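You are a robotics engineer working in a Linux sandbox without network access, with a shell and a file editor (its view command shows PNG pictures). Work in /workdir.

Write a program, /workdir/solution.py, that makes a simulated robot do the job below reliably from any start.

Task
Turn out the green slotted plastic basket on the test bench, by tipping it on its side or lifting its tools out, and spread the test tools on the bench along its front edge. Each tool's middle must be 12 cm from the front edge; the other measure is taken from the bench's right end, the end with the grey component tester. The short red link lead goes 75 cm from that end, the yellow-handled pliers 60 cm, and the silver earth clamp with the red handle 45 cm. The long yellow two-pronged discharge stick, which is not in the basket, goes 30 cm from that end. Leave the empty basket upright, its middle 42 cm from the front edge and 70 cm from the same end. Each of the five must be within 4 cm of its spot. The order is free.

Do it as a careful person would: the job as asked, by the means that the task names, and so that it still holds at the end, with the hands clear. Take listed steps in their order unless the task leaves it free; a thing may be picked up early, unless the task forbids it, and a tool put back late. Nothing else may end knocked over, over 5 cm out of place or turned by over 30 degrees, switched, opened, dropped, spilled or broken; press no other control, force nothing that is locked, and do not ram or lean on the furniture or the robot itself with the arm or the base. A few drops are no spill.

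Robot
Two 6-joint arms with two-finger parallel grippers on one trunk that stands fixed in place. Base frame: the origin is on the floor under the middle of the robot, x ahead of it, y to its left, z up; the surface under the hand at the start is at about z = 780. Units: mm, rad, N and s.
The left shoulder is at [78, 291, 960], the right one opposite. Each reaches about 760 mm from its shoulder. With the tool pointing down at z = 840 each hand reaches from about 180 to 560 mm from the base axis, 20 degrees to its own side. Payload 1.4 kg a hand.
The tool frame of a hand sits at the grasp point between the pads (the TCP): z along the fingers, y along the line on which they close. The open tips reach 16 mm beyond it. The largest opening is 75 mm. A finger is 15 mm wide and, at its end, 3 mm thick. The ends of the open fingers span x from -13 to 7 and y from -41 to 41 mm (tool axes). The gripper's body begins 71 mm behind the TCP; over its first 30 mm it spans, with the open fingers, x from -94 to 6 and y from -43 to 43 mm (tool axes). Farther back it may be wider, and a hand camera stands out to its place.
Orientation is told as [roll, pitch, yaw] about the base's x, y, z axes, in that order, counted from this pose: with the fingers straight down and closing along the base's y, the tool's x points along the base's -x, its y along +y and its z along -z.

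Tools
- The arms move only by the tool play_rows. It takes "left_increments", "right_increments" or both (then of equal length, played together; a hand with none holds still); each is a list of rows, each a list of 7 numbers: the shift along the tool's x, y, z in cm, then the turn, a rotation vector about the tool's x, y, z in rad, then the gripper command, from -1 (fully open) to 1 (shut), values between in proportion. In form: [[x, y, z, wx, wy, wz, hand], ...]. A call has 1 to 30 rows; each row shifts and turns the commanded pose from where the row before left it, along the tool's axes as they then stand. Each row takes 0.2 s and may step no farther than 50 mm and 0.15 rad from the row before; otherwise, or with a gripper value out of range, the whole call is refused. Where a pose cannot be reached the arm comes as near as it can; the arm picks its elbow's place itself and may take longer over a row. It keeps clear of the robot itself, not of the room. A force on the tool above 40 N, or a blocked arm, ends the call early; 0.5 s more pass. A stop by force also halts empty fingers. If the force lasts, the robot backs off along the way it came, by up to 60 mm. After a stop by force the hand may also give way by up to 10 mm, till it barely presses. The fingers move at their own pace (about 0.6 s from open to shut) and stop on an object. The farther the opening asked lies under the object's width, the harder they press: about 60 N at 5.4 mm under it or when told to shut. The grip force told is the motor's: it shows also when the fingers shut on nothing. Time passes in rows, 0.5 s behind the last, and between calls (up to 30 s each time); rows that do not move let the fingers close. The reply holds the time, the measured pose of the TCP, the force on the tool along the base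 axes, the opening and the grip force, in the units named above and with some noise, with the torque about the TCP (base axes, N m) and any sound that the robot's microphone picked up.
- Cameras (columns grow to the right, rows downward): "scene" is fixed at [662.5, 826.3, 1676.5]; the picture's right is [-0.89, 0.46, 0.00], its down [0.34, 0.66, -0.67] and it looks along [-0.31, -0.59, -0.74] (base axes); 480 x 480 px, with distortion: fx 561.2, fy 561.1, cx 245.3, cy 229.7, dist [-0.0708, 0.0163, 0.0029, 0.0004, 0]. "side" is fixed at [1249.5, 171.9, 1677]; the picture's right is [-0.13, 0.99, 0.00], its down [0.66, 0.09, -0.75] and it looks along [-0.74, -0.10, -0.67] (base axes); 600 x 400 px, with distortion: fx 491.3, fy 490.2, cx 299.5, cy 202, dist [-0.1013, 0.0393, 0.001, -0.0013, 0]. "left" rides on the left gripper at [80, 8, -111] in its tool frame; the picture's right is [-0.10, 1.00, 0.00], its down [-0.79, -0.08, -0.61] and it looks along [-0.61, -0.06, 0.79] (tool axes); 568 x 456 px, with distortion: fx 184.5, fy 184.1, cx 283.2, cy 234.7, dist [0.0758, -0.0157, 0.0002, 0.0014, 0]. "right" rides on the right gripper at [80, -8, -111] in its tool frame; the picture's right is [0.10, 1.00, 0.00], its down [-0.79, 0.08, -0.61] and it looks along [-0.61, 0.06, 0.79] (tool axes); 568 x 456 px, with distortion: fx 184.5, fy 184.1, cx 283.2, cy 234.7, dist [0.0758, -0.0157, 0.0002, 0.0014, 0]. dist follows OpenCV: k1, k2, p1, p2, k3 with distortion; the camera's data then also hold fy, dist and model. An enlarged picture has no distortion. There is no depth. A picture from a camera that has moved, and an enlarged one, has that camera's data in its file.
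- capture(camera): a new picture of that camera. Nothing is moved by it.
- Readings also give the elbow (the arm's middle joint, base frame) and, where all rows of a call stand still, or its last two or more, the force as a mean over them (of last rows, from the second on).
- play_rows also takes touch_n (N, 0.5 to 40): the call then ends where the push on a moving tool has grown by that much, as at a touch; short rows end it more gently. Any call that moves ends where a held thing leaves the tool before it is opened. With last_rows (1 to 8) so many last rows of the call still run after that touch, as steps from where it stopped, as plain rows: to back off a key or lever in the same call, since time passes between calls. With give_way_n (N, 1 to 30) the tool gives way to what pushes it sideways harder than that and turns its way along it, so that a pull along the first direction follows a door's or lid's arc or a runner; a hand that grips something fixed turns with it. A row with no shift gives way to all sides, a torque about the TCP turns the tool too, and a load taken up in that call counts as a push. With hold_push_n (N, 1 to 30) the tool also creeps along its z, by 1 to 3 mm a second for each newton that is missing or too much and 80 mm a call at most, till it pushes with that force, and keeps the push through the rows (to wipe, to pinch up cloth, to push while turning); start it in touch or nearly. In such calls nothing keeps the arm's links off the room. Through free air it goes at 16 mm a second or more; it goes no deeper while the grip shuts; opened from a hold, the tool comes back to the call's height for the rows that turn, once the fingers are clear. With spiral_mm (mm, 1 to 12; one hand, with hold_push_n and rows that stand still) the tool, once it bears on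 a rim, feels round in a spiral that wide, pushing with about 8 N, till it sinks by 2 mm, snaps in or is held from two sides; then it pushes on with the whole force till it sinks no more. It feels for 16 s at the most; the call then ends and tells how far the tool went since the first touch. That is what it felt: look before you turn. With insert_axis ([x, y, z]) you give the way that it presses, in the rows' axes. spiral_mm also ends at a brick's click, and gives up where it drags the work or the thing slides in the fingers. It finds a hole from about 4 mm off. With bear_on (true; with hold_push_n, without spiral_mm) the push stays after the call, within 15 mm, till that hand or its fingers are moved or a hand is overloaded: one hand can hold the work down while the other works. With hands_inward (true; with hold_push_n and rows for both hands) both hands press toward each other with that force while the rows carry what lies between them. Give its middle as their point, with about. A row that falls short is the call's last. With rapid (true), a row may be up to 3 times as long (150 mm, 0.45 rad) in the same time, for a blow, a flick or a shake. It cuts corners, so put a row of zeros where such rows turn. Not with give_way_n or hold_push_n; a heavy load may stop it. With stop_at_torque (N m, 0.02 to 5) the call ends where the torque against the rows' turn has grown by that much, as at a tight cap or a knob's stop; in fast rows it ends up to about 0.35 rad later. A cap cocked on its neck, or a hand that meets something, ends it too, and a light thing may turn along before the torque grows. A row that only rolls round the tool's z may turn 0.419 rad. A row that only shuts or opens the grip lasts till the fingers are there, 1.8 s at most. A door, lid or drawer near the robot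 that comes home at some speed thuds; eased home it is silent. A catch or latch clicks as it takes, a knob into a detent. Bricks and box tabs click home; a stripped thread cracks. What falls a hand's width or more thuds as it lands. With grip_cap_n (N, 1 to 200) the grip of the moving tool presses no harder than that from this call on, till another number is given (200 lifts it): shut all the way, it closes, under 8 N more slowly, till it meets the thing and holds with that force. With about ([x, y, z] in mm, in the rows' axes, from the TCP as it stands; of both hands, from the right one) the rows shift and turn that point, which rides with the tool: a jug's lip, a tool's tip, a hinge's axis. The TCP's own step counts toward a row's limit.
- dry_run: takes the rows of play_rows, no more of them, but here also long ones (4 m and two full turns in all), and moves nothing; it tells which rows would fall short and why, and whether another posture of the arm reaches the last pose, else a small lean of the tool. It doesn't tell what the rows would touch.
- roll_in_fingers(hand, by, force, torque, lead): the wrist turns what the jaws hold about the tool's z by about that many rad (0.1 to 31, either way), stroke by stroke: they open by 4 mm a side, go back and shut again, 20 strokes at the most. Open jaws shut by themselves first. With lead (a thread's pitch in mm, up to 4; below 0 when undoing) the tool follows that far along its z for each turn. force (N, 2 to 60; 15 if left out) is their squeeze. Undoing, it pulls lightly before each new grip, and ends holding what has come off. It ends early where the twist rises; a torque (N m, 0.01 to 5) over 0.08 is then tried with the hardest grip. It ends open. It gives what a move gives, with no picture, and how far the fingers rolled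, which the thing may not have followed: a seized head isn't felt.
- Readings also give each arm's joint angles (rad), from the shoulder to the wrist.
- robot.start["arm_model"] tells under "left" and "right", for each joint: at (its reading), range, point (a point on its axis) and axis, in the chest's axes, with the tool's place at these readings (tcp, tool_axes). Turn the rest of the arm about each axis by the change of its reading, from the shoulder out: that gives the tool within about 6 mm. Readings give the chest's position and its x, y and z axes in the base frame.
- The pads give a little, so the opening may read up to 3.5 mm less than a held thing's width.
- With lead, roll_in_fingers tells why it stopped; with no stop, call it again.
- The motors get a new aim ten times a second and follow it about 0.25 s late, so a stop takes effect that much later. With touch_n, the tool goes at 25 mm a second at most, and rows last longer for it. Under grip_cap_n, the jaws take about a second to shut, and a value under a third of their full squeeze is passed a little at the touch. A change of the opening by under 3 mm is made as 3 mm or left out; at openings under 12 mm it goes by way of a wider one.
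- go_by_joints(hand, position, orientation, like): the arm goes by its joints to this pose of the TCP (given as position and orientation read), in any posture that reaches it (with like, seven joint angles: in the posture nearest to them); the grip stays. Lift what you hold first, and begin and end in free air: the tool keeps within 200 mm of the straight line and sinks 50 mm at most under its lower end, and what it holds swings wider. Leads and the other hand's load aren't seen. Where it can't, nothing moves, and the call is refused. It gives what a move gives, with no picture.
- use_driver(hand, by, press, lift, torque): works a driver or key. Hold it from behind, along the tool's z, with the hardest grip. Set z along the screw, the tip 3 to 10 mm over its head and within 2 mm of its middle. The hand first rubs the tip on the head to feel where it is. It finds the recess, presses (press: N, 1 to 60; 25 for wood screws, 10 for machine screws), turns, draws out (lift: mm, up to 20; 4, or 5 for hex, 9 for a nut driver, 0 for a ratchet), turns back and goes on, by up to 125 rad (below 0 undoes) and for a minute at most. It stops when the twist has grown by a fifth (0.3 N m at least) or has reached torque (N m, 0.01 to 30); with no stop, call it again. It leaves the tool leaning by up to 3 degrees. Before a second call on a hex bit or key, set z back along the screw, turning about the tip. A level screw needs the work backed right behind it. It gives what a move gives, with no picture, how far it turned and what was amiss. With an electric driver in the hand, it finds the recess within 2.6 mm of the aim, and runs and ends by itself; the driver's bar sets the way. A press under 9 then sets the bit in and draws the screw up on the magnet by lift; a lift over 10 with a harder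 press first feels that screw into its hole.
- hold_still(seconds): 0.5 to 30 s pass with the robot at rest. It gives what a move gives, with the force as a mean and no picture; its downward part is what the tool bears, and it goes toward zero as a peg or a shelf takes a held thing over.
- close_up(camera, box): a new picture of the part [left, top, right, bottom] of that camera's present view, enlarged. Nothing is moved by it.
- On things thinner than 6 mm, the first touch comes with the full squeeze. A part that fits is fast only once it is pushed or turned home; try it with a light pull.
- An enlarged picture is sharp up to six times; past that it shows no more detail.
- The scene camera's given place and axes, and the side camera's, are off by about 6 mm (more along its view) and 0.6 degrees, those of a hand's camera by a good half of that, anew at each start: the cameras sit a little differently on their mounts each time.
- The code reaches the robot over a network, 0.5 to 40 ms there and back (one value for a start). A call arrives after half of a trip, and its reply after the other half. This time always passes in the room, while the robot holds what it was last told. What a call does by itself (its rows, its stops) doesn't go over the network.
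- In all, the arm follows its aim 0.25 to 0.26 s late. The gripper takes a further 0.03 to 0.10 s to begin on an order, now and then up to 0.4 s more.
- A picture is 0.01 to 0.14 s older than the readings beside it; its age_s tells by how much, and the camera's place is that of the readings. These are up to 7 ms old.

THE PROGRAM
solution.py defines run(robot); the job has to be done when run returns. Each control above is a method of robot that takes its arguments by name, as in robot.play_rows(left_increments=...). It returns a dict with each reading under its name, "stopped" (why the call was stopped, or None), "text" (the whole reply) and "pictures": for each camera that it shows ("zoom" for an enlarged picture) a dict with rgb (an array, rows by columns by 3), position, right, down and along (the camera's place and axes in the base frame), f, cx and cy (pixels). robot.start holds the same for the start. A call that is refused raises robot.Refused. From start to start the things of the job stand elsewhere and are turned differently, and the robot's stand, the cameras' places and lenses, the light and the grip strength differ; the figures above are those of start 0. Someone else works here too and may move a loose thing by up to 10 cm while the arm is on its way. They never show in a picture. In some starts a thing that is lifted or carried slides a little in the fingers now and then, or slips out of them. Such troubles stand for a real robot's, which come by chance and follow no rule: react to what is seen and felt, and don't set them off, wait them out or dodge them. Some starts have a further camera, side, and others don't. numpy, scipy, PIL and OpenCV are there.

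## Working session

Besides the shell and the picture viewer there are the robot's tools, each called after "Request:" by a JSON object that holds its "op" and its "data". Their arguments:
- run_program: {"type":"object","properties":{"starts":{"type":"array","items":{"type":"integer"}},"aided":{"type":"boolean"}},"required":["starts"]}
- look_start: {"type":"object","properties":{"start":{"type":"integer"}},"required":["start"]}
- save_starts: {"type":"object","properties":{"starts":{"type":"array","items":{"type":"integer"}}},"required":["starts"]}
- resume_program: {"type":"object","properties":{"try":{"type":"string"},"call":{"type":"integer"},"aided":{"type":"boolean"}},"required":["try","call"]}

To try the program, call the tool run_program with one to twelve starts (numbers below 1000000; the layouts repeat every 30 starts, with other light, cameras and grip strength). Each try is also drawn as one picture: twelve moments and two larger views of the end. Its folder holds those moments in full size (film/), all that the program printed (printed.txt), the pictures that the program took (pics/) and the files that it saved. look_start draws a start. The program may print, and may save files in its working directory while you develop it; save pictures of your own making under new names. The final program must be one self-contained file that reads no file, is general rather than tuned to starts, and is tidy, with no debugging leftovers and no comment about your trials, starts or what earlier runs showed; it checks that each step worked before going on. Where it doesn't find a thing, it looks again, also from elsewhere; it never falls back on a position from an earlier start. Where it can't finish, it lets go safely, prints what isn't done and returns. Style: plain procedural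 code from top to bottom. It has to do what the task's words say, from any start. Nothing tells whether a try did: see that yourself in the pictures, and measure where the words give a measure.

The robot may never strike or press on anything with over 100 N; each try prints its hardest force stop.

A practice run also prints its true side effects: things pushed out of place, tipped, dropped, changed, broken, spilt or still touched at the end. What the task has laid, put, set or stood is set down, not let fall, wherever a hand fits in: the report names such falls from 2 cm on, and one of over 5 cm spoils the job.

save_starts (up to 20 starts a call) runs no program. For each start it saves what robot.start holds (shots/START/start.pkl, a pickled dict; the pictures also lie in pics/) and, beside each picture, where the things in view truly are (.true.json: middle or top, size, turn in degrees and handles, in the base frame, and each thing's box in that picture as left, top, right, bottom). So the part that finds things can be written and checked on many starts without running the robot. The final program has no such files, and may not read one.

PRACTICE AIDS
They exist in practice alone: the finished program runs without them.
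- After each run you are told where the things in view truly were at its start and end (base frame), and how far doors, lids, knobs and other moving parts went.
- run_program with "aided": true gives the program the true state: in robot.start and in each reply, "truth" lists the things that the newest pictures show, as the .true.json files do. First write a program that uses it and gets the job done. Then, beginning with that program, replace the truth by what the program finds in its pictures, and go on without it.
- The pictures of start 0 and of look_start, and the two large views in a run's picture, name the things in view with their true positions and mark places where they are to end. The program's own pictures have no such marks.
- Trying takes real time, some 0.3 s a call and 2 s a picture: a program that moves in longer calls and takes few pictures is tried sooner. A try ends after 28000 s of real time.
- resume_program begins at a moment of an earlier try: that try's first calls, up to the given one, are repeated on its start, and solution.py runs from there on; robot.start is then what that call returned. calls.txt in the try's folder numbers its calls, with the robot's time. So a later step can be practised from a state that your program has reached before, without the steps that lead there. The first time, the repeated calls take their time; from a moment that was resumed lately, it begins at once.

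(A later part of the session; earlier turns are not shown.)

```bash
cd /workdir && ls && wc -l src/*.py solution.py && cat src/a_head.py
```

```text
bench.pkl
bench.py
build.py
colstat.py
dev_tail.py
devlib.py
e1.py
ed.py
exp_tail.py
kin.py
logview.py
pics
prog.py
res.py
runs
shots
show.py
solution.py
src
start0
t1.py
t10.py
t11.py
t12.py
t13.py
t14.py
t15.py
t16.py
t17.py
t18.py
t2.py
t3.py
t4.py
t5.py
t6.py
t7.py
t8.py
t9.py
tools_common.py
v
vis0.py
   151 src/a_head.py
   286 src/b_vision.py
   126 src/c_motion.py
   190 src/d_look.py
   129 src/e_plan.py
   182 src/f_steps.py
  1137 solution.py
  2201 total
"""Lift the test tools out of the green basket, lay them along the bench's front edge, and move the basket back.

Lengths are in mm, angles in rad. A pose is [x, y, z, yaw, pitch, roll] in the base frame. A hand's own axes are
x toward the fingers' broad back, y along the closing line and z up from the grasp point toward the wrist.
"""
import itertools

import cv2
import numpy as np
from scipy.optimize import least_squares
from scipy.spatial import cKDTree
from scipy.spatial.transform import Rotation

BENCH_Z = 780.0
RIM_Z = BENCH_Z + 60
STICK, LEAD, CLAMP, PLIERS, BASKET = "discharge stick", "link lead", "earth clamp", "pliers", "basket"
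TOOLS = [STICK, LEAD, PLIERS, CLAMP]

# Where each middle belongs: from the front edge, from the right end.
SPOTS = {STICK: (120, 300), LEAD: (120, 750), CLAMP: (120, 450), PLIERS: (120, 600), BASKET: (420, 700)}

# Each tool as coloured bars about its middle: colour, one end, other end, half width, half height.
# The first bar is the one by which it is searched.
BARS = {
    STICK: [("yellow", (-98, 0, 0), (28, 0, 0), 12, 11), ("steel", (29, 0, 0), (66, 0, 0), 10.5, 10),
            ("copper", (68, 4, 0), (101, 11, 0), 2, 2), ("copper", (68, -4, 0), (101, -11, 0), 2, 2)],
    LEAD: [("red", (-60, 0, 0), (-17, 0, 0), 7.2, 7.2), ("yellow", (-17, 0, 0), (13, 0, 0), 8.5, 8.5),
           ("copper", (17, 0, 0), (40, 0, 0), 6, 6), ("copper", (40, 0, -4), (62, 0, -4), 8.5, 2)],
    CLAMP: [("red", (14, 0, 19), (75, 0, 30), 13, 4), ("steel", (-75, 0, 5), (12, 0, 19), 11.5, 2),
            ("steel", (-75, 0, -9), (-10, 0, -9), 12, 2), ("hidden", (-8, 0, -9), (75, 0, -9), 12, 2)],
    PLIERS: [("yellow", (-84, 28, 0), (-25, 28, 0), 7, 8), ("yellow", (-84, -12, 0), (-25, -12, 0), 7, 8),
             ("yellow", (-25, 28, 0), (15, 22.5, 0), 7, 8), ("yellow", (-25, -12, 0), (15, -6.5, 0), 7, 8),
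             ("steel", (17, 21, 0), (34, 14, 0), 4.5, 4), ("steel", (17, -5, 0), (34, 2, 0), 4.5, 4),
             ("steel", (34, 8, 0), (72, 8, 0), 12, 5.5), ("steel", (72, 8, 0), (86, 8, 0), 8.5, 4)],
}
REST_HEIGHT = {STICK: 12, LEAD: 8.5, CLAMP: 11, PLIERS: 8, BASKET: 0}
COLOUR_WEIGHT = {"red": 1.0, "yellow": 1.0, "copper": 0.6, "steel": 0.5}
COLOURS = list(COLOUR_WEIGHT)
BASKET_CORNERS = np.array([(sx * x, sy * y, z) for x, y, z in ((101.5, 71.5, 60), (101.5, 71.5, 56), (100, 70, 0))
                           for sx in (-1, 1) for sy in (-1, 1)])

# A finger's wedge: height above its tip, thickness there, and how far its back reaches there.
FINGER = np.array([(0, 3, 10), (20, 7, 31), (40, 13, 53), (52, 18, 72), (62, 23, 105), (100, 23, 105)], float)
TIP = 16.0
OPEN = 75.0
TOOL_AXES = np.array([-1.0, 1.0, -1.0])
NO_POINTS = np.zeros((0, 3))

# Ways to take each thing: the point between the pads, the hand's turn from the thing's length, width, cost.
GRIPS = {
    STICK: [((x, 0, -4), 0, 25, abs(x + 10) / 20) for x in (-60, -35, -10, 15)],
    LEAD: [((x, 0, -2), 0, 18, abs(x) / 10) for x in (-25, 0, 25)],
    CLAMP: [((-12, 0, -3), 0, 27, 0), ((28, 0, 16), 0, 27, 1), ((45, 0, 19), 0, 27, 3)],
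    PLIERS: [((0, 8, 0), 0, 49, 0), ((-28, 28, 0), 0, 14, 0), ((-28, -12, 0), 0, 14, 0)],
    BASKET: [((x, y, 40), np.pi / 2, 6, abs(y) / 30) for x in (-98, 98) for y in (-40, 0, 40)]
    + [((x, y, 40), 0, 6, 0.5 + abs(x) / 30) for x in (-50, 0, 50) for y in (-68, 68)],
}

HANDS = ["left", "right"]
SHOULDER = {"left": np.array([60.0, 300, 960]), "right": np.array([60.0, -300, 960])}
PARKED = {"left": np.array([130.0, 560, 990, 1.3, 0, 0]), "right": np.array([130.0, -560, 990, -1.3, 0, 0])}
UPPER_ARM, FOREARM, WRIST, WRIST_RANGE = 264.0, 252.0, (44, 0, 167), 2.03
ROBOT_PLATE = np.array([(165, y, z) for y in range(-440, 441, 8) for z in (790, 820, 850)], float)
LOOK_Z = BENCH_Z + 140
ALLOWED, GOOD_ENOUGH = 40, 15
TRIES = 8
MATCH_NEAR, MATCH_AFAR = 0.38, 0.5


# ---------------------------------------------------------------- geometry

def axes(pose):
    """Rotation matrix of a pose, or of each of an array of poses."""
    angles = np.asarray(pose, float)[..., 3:]
    return Rotation.from_euler("ZYX", angles.reshape(-1, 3)).as_matrix().reshape(angles.shape[:-1] + (3, 3))


def to_base(pose, points):
    return np.asarray(points, float) @ axes(pose).swapaxes(-1, -2) + pose[..., None, :3]


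def to_local(pose, points):
    return (points - pose[..., None, :3]) @ axes(pose)


def wrap(angle, period=2 * np.pi):
    return (angle + period / 2) % period - period / 2


def at_height(pose, z):
    return np.r_[pose[:2], z, pose[3:]]


def flat(pose):
    return np.r_[pose[:4], 0, 0]


def backed_off(pose, distance):
    """The pose moved along its own z."""
    return np.r_[to_base(pose, [(0, 0, distance)])[0], pose[3:]]


def leaned(pose, turn):
    """The pose turned about its own point by a rotation vector in the base frame."""
    yaw, pitch, roll = Rotation.from_matrix(Rotation.from_rotvec(turn).as_matrix() @ axes(pose)).as_euler("ZYX")
    return np.r_[pose[:3], pose[3] + wrap(yaw - pose[3]), pitch, roll]


def moved_along(pose, before, after):
    """Where a pose gets to when it rides on a thing that shifts and turns from before to after."""
    place = to_base(flat(after), to_local(flat(before), pose[None, :3]))[0]
    return np.r_[place, pose[3] + wrap(after[3] - before[3]), pose[4:]]


def apart(a, b):
    """Distance along the bench between two poses."""
    return np.hypot(a[0] - b[0], a[1] - b[1])


def body_points(name):
    """Points on a thing's surface, about its middle. The basket's floor lies sunk, to count only in plan view."""
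    if name == BASKET:
        ring = [(x, y) for x in np.linspace(-98, 98, 50) for y in (-68, 68)]
        ring += [(x, y) for y in np.linspace(-68, 68, 35) for x in (-98, 98)]
        floor = [(x, y, -15) for x in range(-80, 81, 20) for y in range(-50, 51, 20)]
        return np.array([(x, y, z) for x, y in ring for z in (30, 60)] + floor)
    points = []
    for _, a, b, width, height in BARS[name]:
        line = np.linspace(a, b, int(abs(b[0] - a[0]) / 4) + 2)
        points += [line + (0, y * width, z * height) for y, z in ((-1, 0), (1, 0), (0, -1), (-0.7, 1), (0.7, 1))]
    return np.vstack(points)


def settled(name, pose, beneath, floor):
    """A tool's pose with the height and slope at which it rests on the floor and on the points beneath it."""
    spine = np.vstack([np.linspace(a, b, 12) - (0, 0, height) for _, a, b, _, height in BARS[name]])
    ground = np.full(len(spine), floor)
    if len(beneath):
        gaps = np.linalg.norm(to_base(flat(pose), spine)[:, None, :2] - beneath[:, :2], axis=-1)
        ground = np.where(gaps < 5, beneath[:, 2], floor).max(axis=1)
    slopes = np.linspace(-0.7, 0.7, 57)
    heights = (ground - spine[:, 2] + np.outer(np.sin(slopes), spine[:, 0])).max(axis=1)
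    return np.r_[pose[:2], heights.min(), pose[3], slopes[heights.argmin()], pose[5]]


def in_basket(basket, pose, margin=0):
    if basket is None:
        return False
    x, y, _ = to_local(basket, pose[None, :3])[0]
    return abs(x) < 100 + margin and abs(y) < 70 + margin
```

```bash
cd /workdir && cat src/b_vision.py
```

```text
# ---------------------------------------------------------------- pictures

def white_gains(rgb):
    """Channel gains that make the grey parts of a picture neutral."""
    pixels = rgb[::3, ::3].reshape(-1, 3).astype(np.float32) + 1
    gains = np.ones(3, np.float32)
    for limit in (0.3, 0.18, 0.12):
        high, low = (pixels * gains).max(1), (pixels * gains).min(1)
        grey = (high - low < limit * high) & (high > 40) & (high < 235)
        if grey.sum() > 50:
            gains = np.median(pixels[grey, 1:2] / pixels[grey], axis=0)
    return gains


def make_view(picture, gains):
    """A picture freed of distortion and colour cast, with its camera and its colour masks."""
    lens = np.array([[picture["f"], 0, picture["cx"]], [0, picture.get("fy", picture["f"]), picture["cy"]], [0, 0, 1]])
    rgb = picture["rgb"]
    seen = np.ones(rgb.shape[:2], bool)
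    if "dist" in picture:
        dist = np.array(picture["dist"], float)
        rgb = cv2.undistort(rgb, lens, dist)
        seen = cv2.undistort(seen.astype(np.uint8) * 255, lens, dist) > 250
    seen[[0, -1]] = seen[:, [0, -1]] = False
    image = cv2.GaussianBlur(rgb.astype(np.float32) * gains / 255, (0, 0), 0.6)
    hue, sat, val = cv2.split(cv2.cvtColor(image, cv2.COLOR_RGB2HSV))
    bench = (hue >= 127) & (hue < 175) & (sat * val > 0.055)
    return {"position": np.array(picture["position"], float), "lens": lens, "image": image, "seen": seen,
            "axes": np.array([picture["right"], picture["down"], picture["along"]], float),
            "green": (hue > 75) & (hue < 180) & (sat > 0.2) & (val > 0.08),
            "bench": bench,
            "basket": (hue > 85) & (hue < 127) & (sat > 0.22) & (val > 0.15),
            "red": ((hue < 13) | (hue > 335)) & (sat > 0.3) & (val > 0.15),
            "copper": (hue > 10) & (hue < 44) & (sat > 0.35) & (val > 0.15),
            "yellow": (hue > 33) & (hue < 72) & (sat > 0.3) & (val > 0.2),
            "steel": (sat < 0.2) & (val > 0.2) & ~bench,
            "dark": (sat < 0.3) & (val < 0.5)}


def project(view, points):
    rays = (np.asarray(points, float) - view["position"]) @ (view["lens"] @ view["axes"]).T
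    return np.clip(rays[..., :2] / np.maximum(rays[..., 2:], 1e-3), -2e4, 2e4)


def pixel_index(view, points):
    """Row and column at which each point shows; points out of view fall on the picture's border."""
    pixels = np.rint(project(view, points)).astype(int)
    rows, columns = view["seen"].shape
    return np.clip(pixels[..., 1], 0, rows - 1), np.clip(pixels[..., 0], 0, columns - 1)


def back_project(view, pixel, z):
    ray = np.linalg.solve(view["lens"] @ view["axes"], np.r_[pixel, 1.0])
    return view["position"] + ray * (z - view["position"][2]) / ray[2]


def level_grid(low, high, step, z):
    x, y = np.meshgrid(np.arange(low[0], high[0], step), np.arange(low[1], high[1], step), indexing="ij")
    return np.stack([x, y, np.full(x.shape, z)], axis=-1)


def square(size):
    return np.ones((size, size), np.uint8)


def silhouette(view, solids):
    """Mask of convex solids, each given by its corner points."""
    mask = np.zeros(view["seen"].shape, np.uint8)
    for points in solids:
        hull = cv2.convexHull(np.rint(project(view, points) * 8).astype(np.int32))
        cv2.fillConvexPoly(mask, hull, 1, shift=3)
    return mask


def gripper_solids(pose, opening):
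    solids = [[(x, y, z) for x in (-8, 105) for y in (-50, 50) for z in (64, 150)]]
    for side, lower, upper in [(s, a, b) for s in (-1, 1) for a, b in zip(FINGER[:-1], FINGER[1:])]:
        solids.append([(x, side * (opening / 2 + y), height - TIP) for height, thickness, back in (lower, upper)
                       for x in (-6, back) for y in (0.5, thickness + 0.5)])
    return [to_base(pose, solid) for solid in solids]


def camera_offset(view, pose, opening):
    """How far a hand's camera sits from its given place (hand axes), judged by where the fingertips show."""
    tips = project(view, to_base(pose, [(-6, -opening / 2, -TIP), (-6, opening / 2, -TIP)]))
    left, top = (tips.min(0) - (24, 10)).astype(int)
    right, bottom = (tips.max(0) + (24, 22)).astype(int)
    fingers = silhouette(view, gripper_solids(pose, opening))
    pattern = (2.0 * fingers - cv2.dilate(fingers, square(9)))[top:bottom, left:right]
    search = 14
    dark = view["dark"][top - search:bottom + search, left - search:right + search]
    match = cv2.matchTemplate(dark.astype(np.float32), pattern.astype(np.float32), cv2.TM_CCORR)
    shift = np.array(cv2.minMaxLoc(match)[3]) - search
    depth = (to_base(pose, [(-6, 0, -TIP)])[0] - view["position"]) @ view["axes"][2]
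    return -(shift * depth / view["lens"][0, 0]) @ view["axes"][:2] @ axes(pose)


def corrected(view, pivot, error):
    """The view of a hand that truly leans by error[:2] about its grasp point and stands error[2] higher."""
    lean = Rotation.from_rotvec([error[0], error[1], 0]).as_matrix()
    position = pivot + lean @ (view["position"] - pivot) + (0, 0, error[2])
    return dict(view, position=position, axes=view["axes"] @ lean.T)


# ---------------------------------------------------------------- finding things

def find_edge(views, across, places, span):
    """The bench's edge that bounds it toward lower x (across = 0) or lower y (1), as (place, slope), or None."""
    along = np.arange(*span, 5.0)

    def fit(place, slope):
        line = np.zeros(np.shape(place) + (len(along), 3)) + BENCH_Z
        line[..., across] = np.asarray(place)[..., None] + slope * (along - along.mean())
        line[..., 1 - across] = along
        total = 0
        for view in views:
            inside, rim, outside, beyond = (pixel_index(view, line + np.eye(3)[across] * d) for d in (12, 3, -3, -40))
            green = view["bench"].astype(float)
            total = total + (view["seen"][outside] * (green[inside] * (green[rim] - green[outside])
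                                                      - 0.3 * green[beyond] - 0.1 * green[outside])).sum(-1)
        return total

    candidates = np.arange(*places, 2.0)
    slopes = np.linspace(-0.15, 0.15, 41)
    scores = np.array([fit(candidates, slope) - 40 * abs(slope) for slope in slopes])
    row, column = np.unravel_index(scores.argmax(), scores.shape)
    if scores.max() < 14:
        return None
    return candidates[column] - slopes[row] * along.mean(), slopes[row]


def basket_outline(view):
    """Pixels on the free outer contour of the largest patch of the basket's light green."""
    mask = (view["basket"] & view["seen"]).astype(np.uint8)
    solid = (cv2.blur(mask.astype(np.float32), (5, 5)) > 0.55).astype(np.uint8)
    count, labels, stats, _ = cv2.connectedComponentsWithStats(cv2.dilate(solid, square(9)))
    if count < 2:
        return np.zeros((0, 2))
    mask &= labels == 1 + stats[1:, cv2.CC_STAT_AREA].argmax()
    contour = np.vstack(cv2.findContours(mask, cv2.RETR_EXTERNAL, cv2.CHAIN_APPROX_NONE)[0])
    on_hull = cv2.polylines(np.zeros_like(mask), [cv2.convexHull(contour)], True, 1, 3)
    blocked = ~view["seen"] | view["yellow"] | cv2.erode(view["dark"].astype(np.uint8), square(3)).astype(bool)
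    blocked = cv2.dilate(blocked.astype(np.uint8), square(5))
    column, row = contour[:, 0].T
    return contour[(on_hull[row, column] > 0) & (blocked[row, column] == 0), 0].astype(float)


def hull_distance(corners, pixels):
    """Signed distance of pixels from the convex hull of corners, positive outside."""
    hull = corners[cv2.convexHull(corners.astype(np.float32), returnPoints=False)[:, 0]]
    edges = np.roll(hull, -1, axis=0) - hull
    normals = edges[:, ::-1] * (1, -1) / np.maximum(np.linalg.norm(edges, axis=1, keepdims=True), 1e-9)
    return (pixels @ normals.T - (hull * normals).sum(1)).max(1)


def find_basket(view, pivot=None):
    """Fit the upright basket's outline. Given a hand's grasp point, that hand's error is fitted too.

    Returns (pose, error), or None.
    """
    pixels = basket_outline(view)
    if len(pixels) < 50:
        return None
    pixels = pixels[::len(pixels) // 300 + 1]
    doubt, pivot = (np.zeros(3), view["position"]) if pivot is None else (np.array([0.08, 0.08, 12]), pivot)

    def misfit(values):
        pose = np.array([values[0], values[1], BENCH_Z, values[2], 0, 0])
        corners = project(corrected(view, pivot, values[3:] * doubt), to_base(pose, BASKET_CORNERS))
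        return np.r_[hull_distance(corners, pixels) + 0.5, np.repeat(values[3:] / 4, 32)]

    middle = back_project(view, (pixels.min(0) + pixels.max(0)) / 2, RIM_Z - 15)
    fits = []
    for yaw in np.arange(6) * np.pi / 6:
        values = np.r_[middle[:2], yaw, 0, 0, 0]
        for softness, limit in ((8, 0.5), (1, 2.0)):
            limits = np.r_[np.full(3, np.inf), np.full(3, limit)]
            result = least_squares(misfit, values, bounds=(-limits, limits), loss="cauchy", f_scale=softness,
                                   max_nfev=30, x_scale=(1, 1, 0.01, 0.2, 0.2, 0.2))
            values = result.x
        fits.append(result)
    best = min(fits, key=lambda result: result.cost)
    pose, error = np.array([best.x[0], best.x[1], BENCH_Z, wrap(best.x[2], np.pi), 0, 0]), best.x[3:] * doubt
    fitted, corners = corrected(view, pivot, error), to_base(pose, BASKET_CORNERS)
    shape = silhouette(fitted, [corners]).astype(bool) & view["seen"]
    hull = cv2.convexHull(project(fitted, corners).astype(np.float32))[:, 0]
    backed = cKDTree(pixels).query(np.linspace(hull, np.roll(hull, -1, axis=0), 20))[0] < 4
    if (np.mean(np.abs(best.fun[:len(pixels)]) < 2) < 0.7 or backed.mean() < 0.4 or np.abs(best.x[3:]).max() > 1.8
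            or not shape.any() or view["basket"][shape].mean() < 0.3):
        return None
    return pose, error


def tool_scorer(view, name):
    """A function that rates poses of a tool, up to 1, by how well its bars match the colours in the view.

    Parts out of sight count as unmatched, less the share that is excused.
    """
    table = [(COLOURS.index(colour), COLOUR_WEIGHT[colour], width, height, *point)
             for colour, a, b, width, height in BARS[name] if colour in COLOURS
             for point in np.linspace(np.add(a, (1.5, 0, 0)), np.add(b, (-1.5, 0, 0)), int(abs(b[0] - a[0]) / 5) + 2)]
    table = np.array(table)
    colour, weight, half, centres = table[:, 0].astype(int), table[:, 1], table[:, 2:4], table[:, 4:]
    weight = weight * np.minimum(half[:, 0] / 7, 1)
    seen = view["seen"].astype(np.float32)
    match = np.array([cv2.GaussianBlur(view[c] * seen, (0, 0), 0.8) for c in COLOURS])
    against = cv2.GaussianBlur(np.maximum(view["green"], 0.4) * seen, (0, 0), 0.8)
    inside = match - against * (1 - match)

    def score(poses, excused=0.0):
        turn = axes(poses)
        middles = to_base(poses, centres)
        rays = middles - view["position"]
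        sideways = np.cross(turn[:, None, :, 0], rays)
        sideways /= np.linalg.norm(sideways, axis=-1, keepdims=True) + 1e-9
        radius = np.linalg.norm((sideways @ turn)[..., 1:] * half, axis=-1, keepdims=True)
        pixel = np.linalg.norm(rays, axis=-1, keepdims=True) / view["lens"][0, 0]
        inner, outer = sideways * np.maximum(0.9 * radius - pixel, 0), sideways * (radius + pixel + 1)
        total = sum(inside[(colour, *pixel_index(view, middles + k * inner))] for k in (-1, -0.5, 0.5, 1)) / 4
        total -= sum(match[(colour, *pixel_index(view, middles + k * outer))] for k in (-1.3, -1, 1, 1.3)) / 4
        # The first bar's colour has to stop where that bar begins.
        onward = np.cross(sideways[:, 0], rays[:, 0])
        onward /= np.linalg.norm(onward, axis=-1, keepdims=True) + 1e-9
        face = np.linalg.norm((onward[:, None] @ turn)[:, 0, 1:] * half[0], axis=-1, keepdims=True)
        overrun = match[(colour[0], *pixel_index(view, middles[:, 0] + onward * (face + pixel[:, 0] + 4)))]
        return total @ weight / ((1 - excused + excused * seen[pixel_index(view, middles)]) @ weight) - 0.2 * overrun

    return score


def find_tool(view, name, low, high, last, beneath=(), floor=BENCH_Z):
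    """The best-matching (pose, score) of a tool between two corners of the bench, or None.

    It is taken to rest on the floor and on the points beneath it. In a tie it is taken to lie near its last pose.
    """
    score = tool_scorer(view, name)
    colour, a, b = BARS[name][0][:3]
    guesses = []
    for roll in (0, -np.pi / 2, np.pi / 2) if name == CLAMP else (0,):
        poses = np.array([(0, 0, floor + REST_HEIGHT[name], yaw, 0, roll) for yaw in np.arange(36) * np.pi / 18])
        anchors = to_base(poses, [np.add(a, b) / 2])[:, 0]
        grid = level_grid(low, high, 7.0, anchors[0, 2]).reshape(-1, 3)
        grid = grid[(view[colour] & view["seen"])[pixel_index(view, grid)]]
        guesses += [poses + np.c_[point[:2] - anchors[:, :2], np.zeros((len(poses), 4))] for point in grid]
    if not guesses:
        return None

    def merit(poses):
        shifted = 0 if last is None else np.minimum(np.linalg.norm(poses[:, :2] - last[:2], axis=1), 40)
        return score(poses) - 0.0015 * shifted - 0.03 * np.abs(poses[:, 5])

    guesses = np.vstack(guesses)
    rough = np.concatenate([merit(part) for part in np.array_split(guesses, len(guesses) // 2000 + 1)])
    generator = np.random.default_rng(0)
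    results = []
    for _ in range(5):
        pose = guesses[rough.argmax()]
        same = (np.linalg.norm(guesses[:, :2] - pose[:2], axis=1) < 20) & (np.abs(wrap(guesses[:, 3] - pose[3])) < 0.5)
        rough[same & (guesses[:, 5] == pose[5])] = -9
        for scale in (6, 5, 4, 3, 2, 1.5, 1, 0.6):
            rest = settled(name, pose, beneath, floor)
            pose = np.r_[back_project(view, project(view, pose[:3]), rest[2]), rest[3:]]
            tries = pose + generator.normal(size=(150, 6)) * (1, 1, 0, 0.014, 0, 0) * scale
            pose = np.r_[tries[np.argsort(merit(tries))[-10:], :5].mean(axis=0), pose[5]]
        results.append(pose)
    best = results[merit(np.array(results)).argmax()]
    return best, score(best[None], 0.6)[0]


def find_clutter(view, things, low, high, earlier):
    """Points on whatever else lies on the bench between two corners, with the earlier ones that are out of sight."""
    grid = level_grid(low, high, 2.0, BENCH_Z + 10)
    if not grid.size:
        return earlier
    index = pixel_index(view, grid)
    top_view = np.clip(view["image"][index] * 255, 0, 255).astype(np.uint8)
    stands_out = cv2.absdiff(top_view, cv2.medianBlur(top_view, 25)).max(axis=2) > 30
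    known = silhouette(view, [to_base(pose, BASKET_CORNERS if name == BASKET else body_points(name))
                              for name, pose in things.items()])
    in_sight = view["seen"] & (known == 0)
    free = cv2.erode(in_sight[index].astype(np.uint8), square(7))
    found = cv2.morphologyEx(free & stands_out & ~view["green"][index], cv2.MORPH_OPEN, square(3))
    renewed = (in_sight[pixel_index(view, earlier - (0, 0, 10))]
               & ((earlier[:, :2] >= low) & (earlier[:, :2] < high)).all(axis=1))
    return np.vstack([earlier[~renewed], grid[::2, ::2][found[::2, ::2] > 0] + (0, 0, 10)])
```

```bash
cd /workdir && cat src/c_motion.py src/d_look.py
```

```text
# ---------------------------------------------------------------- moving the arms

def bearing(hand, poses):
    """Direction from the shoulder to the wrist, for each pose."""
    wrist = to_base(poses, [WRIST])[..., 0, :] - SHOULDER[hand]
    return np.arctan2(wrist[..., 1], wrist[..., 0])


def in_reach(hand, poses, spare_twist=0.0):
    """Whether the arm can take each pose with some room left in every joint."""
    wrist = to_base(poses, [WRIST])[..., 0, :] - SHOULDER[hand]
    heading, up = bearing(hand, poses), axes(poses)[..., 2]
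    lean = np.arctan2(-up[..., 0] * np.cos(heading) - up[..., 1] * np.sin(heading), up[..., 2])
    out = np.hypot(wrist[..., 0], wrist[..., 1]) - 20 - 74 * np.sin(lean)
    high = wrist[..., 2] + 74 * np.cos(lean)
    span = np.hypot(out, high)
    bend = np.arccos(np.clip((span ** 2 + FOREARM ** 2 - UPPER_ARM ** 2) / (2 * span * FOREARM), -1, 1))
    return ((np.arctan2(high, out) - bend - lean < 0.14) & (span < 505) & (out > 110)
            & (np.abs(wrap(poses[..., 3] - heading)) < WRIST_RANGE - spare_twist))


def reachable(hand, pose):
    """The pose, with its fingers leaning outward and its wrist turned back as far as the arm needs to take it."""
    heading = bearing(hand, pose)
    for lean in np.arange(0, 0.8, 0.04):
        result = leaned(pose, lean * np.array([np.sin(heading), -np.cos(heading), 0]))
        for _ in range(3):
            twist = wrap(result[3] - bearing(hand, result))
            result[3] -= twist - np.clip(twist, 0.03 - WRIST_RANGE, WRIST_RANGE - 0.03)
        if in_reach(hand, result):
            return result
    return pose


def arc(hand, start, end, step):
    """Poses from start to end on a way that swings round the shoulder, with the wrist turning within its range."""
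    ends = []
    for pose in (start, end):
        x, y = pose[:2] - SHOULDER[hand][:2]
        heading = np.arctan2(y, x)
        ends.append(np.r_[np.hypot(x, y), heading, pose[2], heading + wrap(pose[3] - heading), pose[4:]])
    count = max(1.1 * np.linalg.norm(end[:3] - start[:3]) / step, abs(ends[1][3] - ends[0][3]) * 330 / step)
    poses = np.linspace(*ends, int(count) + 2)
    poses[:, :2] = SHOULDER[hand][:2] + poses[:, :1] * np.c_[np.cos(poses[:, 1]), np.sin(poses[:, 1])]
    return poses


def where(job, hand):
    return np.r_[job["reading"][hand + "_position"], job["reading"][hand + "_orientation"][::-1]]


def opening_of(job, hand):
    return job["reading"][hand + "_opening"]


def go(job, hand, poses, opening=None, pace=45):
    """Lead a hand through poses, at most pace mm a row. Returns whether it got through."""
    if opening is not None:
        job["grip"][hand] = float(np.clip(1 - 2 * opening / OPEN, -1, 1))
    aim, rows = job["aim"][hand], []
    for pose in poses:
        change = np.r_[pose[:3] - aim[:3], wrap(pose[3:] - aim[3:])]
        count = int(max(np.linalg.norm(change[:3]) / pace, np.abs(change[3:]).sum() / 0.145)) + 1
        for _ in range(count):
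            after = aim + change / count
            turn = Rotation.from_matrix(axes(aim).T @ axes(after)).as_rotvec()
            shift = to_local(aim, after[None, :3])[0] / 10
            rows.append([*(shift * TOOL_AXES).tolist(), *(turn * TOOL_AXES).tolist(), job["grip"][hand]])
            aim = after
    for first in range(0, len(rows), 30):
        job["reading"] = job["robot"].play_rows(**{hand + "_increments": rows[first:first + 30]})
        if job["reading"]["stopped"]:
            job["aim"][hand] = where(job, hand)
            return False
    job["aim"][hand] = aim
    return True


def set_opening(job, hand, opening):
    go(job, hand, [job["aim"][hand]] * 4, opening)


def fly(job, hand, target):
    """Take an empty hand to a pose high over the bench: up first, then across with the fingers opening."""
    start = job["aim"][hand]
    if start[2] < LOOK_Z - 15:
        clear = backed_off(start, np.clip(BENCH_Z + 55 - start[2], 0, 35))
        go(job, hand, [reachable(hand, clear), reachable(hand, at_height(clear, LOOK_Z))], pace=25)
    way = [reachable(hand, pose) for pose in arc(hand, job["aim"][hand], target, 42)[1:]]
    return go(job, hand, way + way[-1:], OPEN)


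def park(job):
    for hand in HANDS:
        if apart(job["aim"][hand], PARKED[hand]) > 10:
            fly(job, hand, PARKED[hand])
        if np.linalg.norm(job["aim"][hand][:3] - where(job, hand)[:3]) > 10:
            job["aim"][hand] = where(job, hand)


def resistance(job, hand):
    """How much holds a hand up: the millimetres that it stays over its aim plus the newtons that it feels."""
    return where(job, hand)[2] - job["aim"][hand][2] + job["reading"][hand + "_force"][2]


def steer(job, hand, target, opening=None):
    """Go on to a nearby pose, making up for the lag that the readings show. Returns False if something blocks it."""
    lag = job["aim"][hand] - where(job, hand)
    lag = np.r_[np.clip(lag[:3], -12, 12), np.clip(wrap(lag[3:]), -0.04, 0.04)]
    return go(job, hand, [target + lag], opening, pace=15) and resistance(job, hand) < 26


def lower(job, hand, z):
    """Sink in small steps until the hand stops following or is read at the height z. Returns whether it touched."""
    while where(job, hand)[2] > z + 1:
        before = where(job, hand)[2]
        step = np.clip(before - z, 3, 5)
        if not go(job, hand, [job["aim"][hand] - (0, 0, step, 0, 0, 0)]):
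            return True
        now = where(job, hand)[2]
        if before - now < 0.5 * step and resistance(job, hand) > 19:
            go(job, hand, [at_height(job["aim"][hand], 0.6 * now + 0.4 * job["aim"][hand][2])])
            return True
    return False


# ---------------------------------------------------------------- looking

def fixed_view(job, camera, whole=None, middle=None):
    """A new view of a fixed camera; given its whole view and a point, an enlarged one round that point."""
    if whole is None:
        picture = job["robot"].capture(camera=camera)["pictures"][camera]
    else:
        size = np.array(whole["seen"].shape[::-1])
        half = min(175 * whole["lens"][0, 0] / np.linalg.norm(middle[:3] - whole["position"]), size.min() / 2 - 1)
        centre = np.clip(project(whole, middle[:3]), half, size - half)
        box = [int(value) for value in (*(centre - half), *(centre + half))]
        picture = job["robot"].close_up(camera=camera, box=box)["pictures"]["zoom"]
    view = make_view(picture, job["gains"][camera])
    view["position"] += job["mount"][camera]
    return view


def hand_view(job, hand):
    """A new view of a hand's camera, with the gripper masked out."""
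    view = make_view(job["robot"].capture(camera=hand)["pictures"][hand], job["gains"][hand])
    view["position"] += axes(where(job, hand)) @ job["mount"][hand]
    gripper = silhouette(view, gripper_solids(where(job, hand), opening_of(job, hand)))
    view["seen"] &= cv2.dilate(gripper, square(5)) == 0
    return view


def note(job, name, pose):
    """Remember where a thing is. What lies in the basket goes along with it."""
    things = job["things"]
    if name == BASKET and BASKET in things:
        before = things[BASKET]
        pose = np.r_[pose[:3], before[3] + wrap(pose[3] - before[3], np.pi), 0, 0]
        for tool in contents(job):
            things[tool] = moved_along(things[tool], before, pose)
    things[name] = pose


def contents(job):
    things = job["things"]
    return [name for name in TOOLS if name in things and in_basket(things.get(BASKET), things[name])]


def tool_from_afar(job, camera, whole, name):
    """A tool's (pose, score) on the bare bench as a fixed camera shows it, or None."""
    basket = job["things"].get(BASKET)
    outside = whole
    if basket is not None:
        outside = dict(whole, seen=whole["seen"] & (silhouette(whole, [to_base(basket, BASKET_CORNERS)]) == 0))
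    last = job["things"].get(name)
    for low, high in [job["area"]] if last is None else [(last[:2] - 90, last[:2] + 90), job["area"]]:
        rough = find_tool(outside, name, low, high, last)
        if rough and rough[1] > 0.3:
            anchor = to_base(rough[0], BARS[name][0][1:3]).mean(axis=0)
            fine = find_tool(fixed_view(job, camera, whole, anchor), name, anchor[:2] - 60, anchor[:2] + 60, last)
            if fine and fine[1] > MATCH_AFAR and not in_basket(basket, fine[0], 10):
                return fine
    return None


def look(job, hand, names, radius):
    """Look with a hand's camera for things within radius of the hand. Returns the names of those it found.

    If the basket is among them, the hand's own error is measured on it.
    """
    things, found = job["things"], []
    view, pivot = hand_view(job, hand), where(job, hand)[:3]
    fit = BASKET in names and find_basket(view, pivot)
    if fit:
        note(job, BASKET, fit[0])
        job["error"] = fit[1]
        found.append(BASKET)
    view = corrected(view, pivot, job["error"])
    low, high = pivot[:2] - radius, pivot[:2] + radius
    for name in [name for name in job["pile"] if name in names]:
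        floor = BENCH_Z + 3 * in_basket(things.get(BASKET), things.get(name, pivot))
        under = job["pile"][:job["pile"].index(name)]
        # A tool that does not fit lying on the tools put down before it may lean on the basket's rim.
        for supports in (under, under + [BASKET]):
            beneath = [to_base(things[other], body_points(other)) for other in supports if other in things]
            fit = find_tool(view, name, low, high, things.get(name), np.vstack([NO_POINTS] + beneath), floor)
            if fit and fit[1] > MATCH_NEAR:
                note(job, name, fit[0])
                found.append(name)
                break
    if "area" in job:
        low, high = np.maximum(low, job["area"][0]), np.minimum(high, job["area"][1])
        job["clutter"] = find_clutter(view, things, low, high, job["clutter"])
    return found


def look_over(job, place, names):
    """Fly the nearer hand over a place and look from there. Returns the names of what it found."""
    hand = min(HANDS, key=lambda side: apart(SHOULDER[side], place))
    other = HANDS[hand == "left"]
    if apart(job["aim"][other], PARKED[other]) > 10:
        fly(job, other, PARKED[other])
    x, y = place[:2] - SHOULDER[hand][:2]
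    heading, out = np.arctan2(y, x), np.clip(np.hypot(x, y), 240, 560)
    spot = SHOULDER[hand][:2] + out * np.array([np.cos(heading), np.sin(heading)])
    fly(job, hand, np.r_[spot, LOOK_Z + 15, heading, 0, 0])
    job["error"] = np.zeros(3)
    if BASKET in job["things"] and apart(job["things"][BASKET], place) < 100:
        names = names + [BASKET]
    return look(job, hand, names, 170)


def search(job, name):
    """Look for a thing with the hands' cameras: where it was, in the basket, then all over the bench."""
    known = [job["things"][other] for other in dict.fromkeys((name, BASKET)) if other in job["things"]]
    others = [np.array([x, y]) for x, ys in ((500, (150, 350, -50, -250)), (300, (-350, -150, 50, 250, 450)))
              for y in ys]
    for place in known + others:
        if name in look_over(job, place, [name]):
            return True
    job["things"].pop(name, None)
    return False


def align_cameras(job):
    """Bring the fixed cameras into line with the hands, by seeing the basket with both while it stands still."""
    def sightings():
        fits = {camera: find_basket(fixed_view(job, camera)) for camera in job["fixed"]}
        return {camera: fit[0] for camera, fit in fits.items() if fit}

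    after = sightings()
    for _ in range(3):
        before = after
        if before:
            note(job, BASKET, next(iter(before.values())))
        if not (before and BASKET in look_over(job, job["things"][BASKET], TOOLS + [BASKET]) or search(job, BASKET)):
            return
        park(job)
        after = sightings()
        steady = [camera for camera in after if camera in before and apart(before[camera], after[camera]) < 6
                  and apart(after[camera], job["things"][BASKET]) < 70]
        for camera in steady:
            job["mount"][camera] += job["things"][BASKET][:3] - after[camera][:3]
        if steady:
            job["fixed"] = steady
            return


def find_spots(job):
    """Find the bench's front edge and right end, and from them the five spots. Returns whether it could."""
    def edges(views):
        front = find_edge(views, 0, (60, 400), (-500, 600))
        end = front and find_edge(views, 1, (-800, -250), (front[0], front[0] + 400))
        return end and (front, end)

    found = None
    for camera in job["fixed"]:
        found = found or edges([fixed_view(job, camera)])
    if not found:
        views = []
        for hand, x, y, yaw in (("left", 320, 500, 0), ("right", 320, -450, 0), ("right", 350, -450, 1.2)):
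            fly(job, hand, np.array([x, y, LOOK_Z + 40, yaw, 0, 0]))
            views.append(hand_view(job, hand))
        park(job)
        found = edges(views)
    if not found:
        return False
    (front, front_slope), (end, end_slope) = found

    def place(from_front, from_end):
        return np.linalg.solve([[1, -front_slope], [-end_slope, 1]], [front + from_front, end + from_end])

    job["spots"] = {name: place(*measures) for name, measures in SPOTS.items()}
    job["area"] = place(30, 30), place(600, 1100)
    job["rim"] = np.array([(*place(-10, along), BENCH_Z - 50) for along in range(0, 1200, 8)]
                          + [(*place(back, -10), BENCH_Z - 50) for back in range(0, 600, 8)])
    job["working spot"] = place(295, SHOULDER["left"][1] - end)
    return True


def survey(job):
    """With the arms parked, look where everything outside the basket lies. Returns the names of what it saw."""
    seen, views = [], {}
    for name in [BASKET] + TOOLS:
        for camera in job["fixed"]:
            if name not in seen and name not in contents(job):
                if camera not in views:
                    views[camera] = fixed_view(job, camera)
                fit = find_basket(views[camera]) if name == BASKET else tool_from_afar(job, camera, views[camera], name)
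                if fit:
                    note(job, name, fit[0])
                    seen.append(name)
    job["clutter"] = find_clutter(views[job["fixed"][0]], job["things"], *job["area"], NO_POINTS)
    return seen
```

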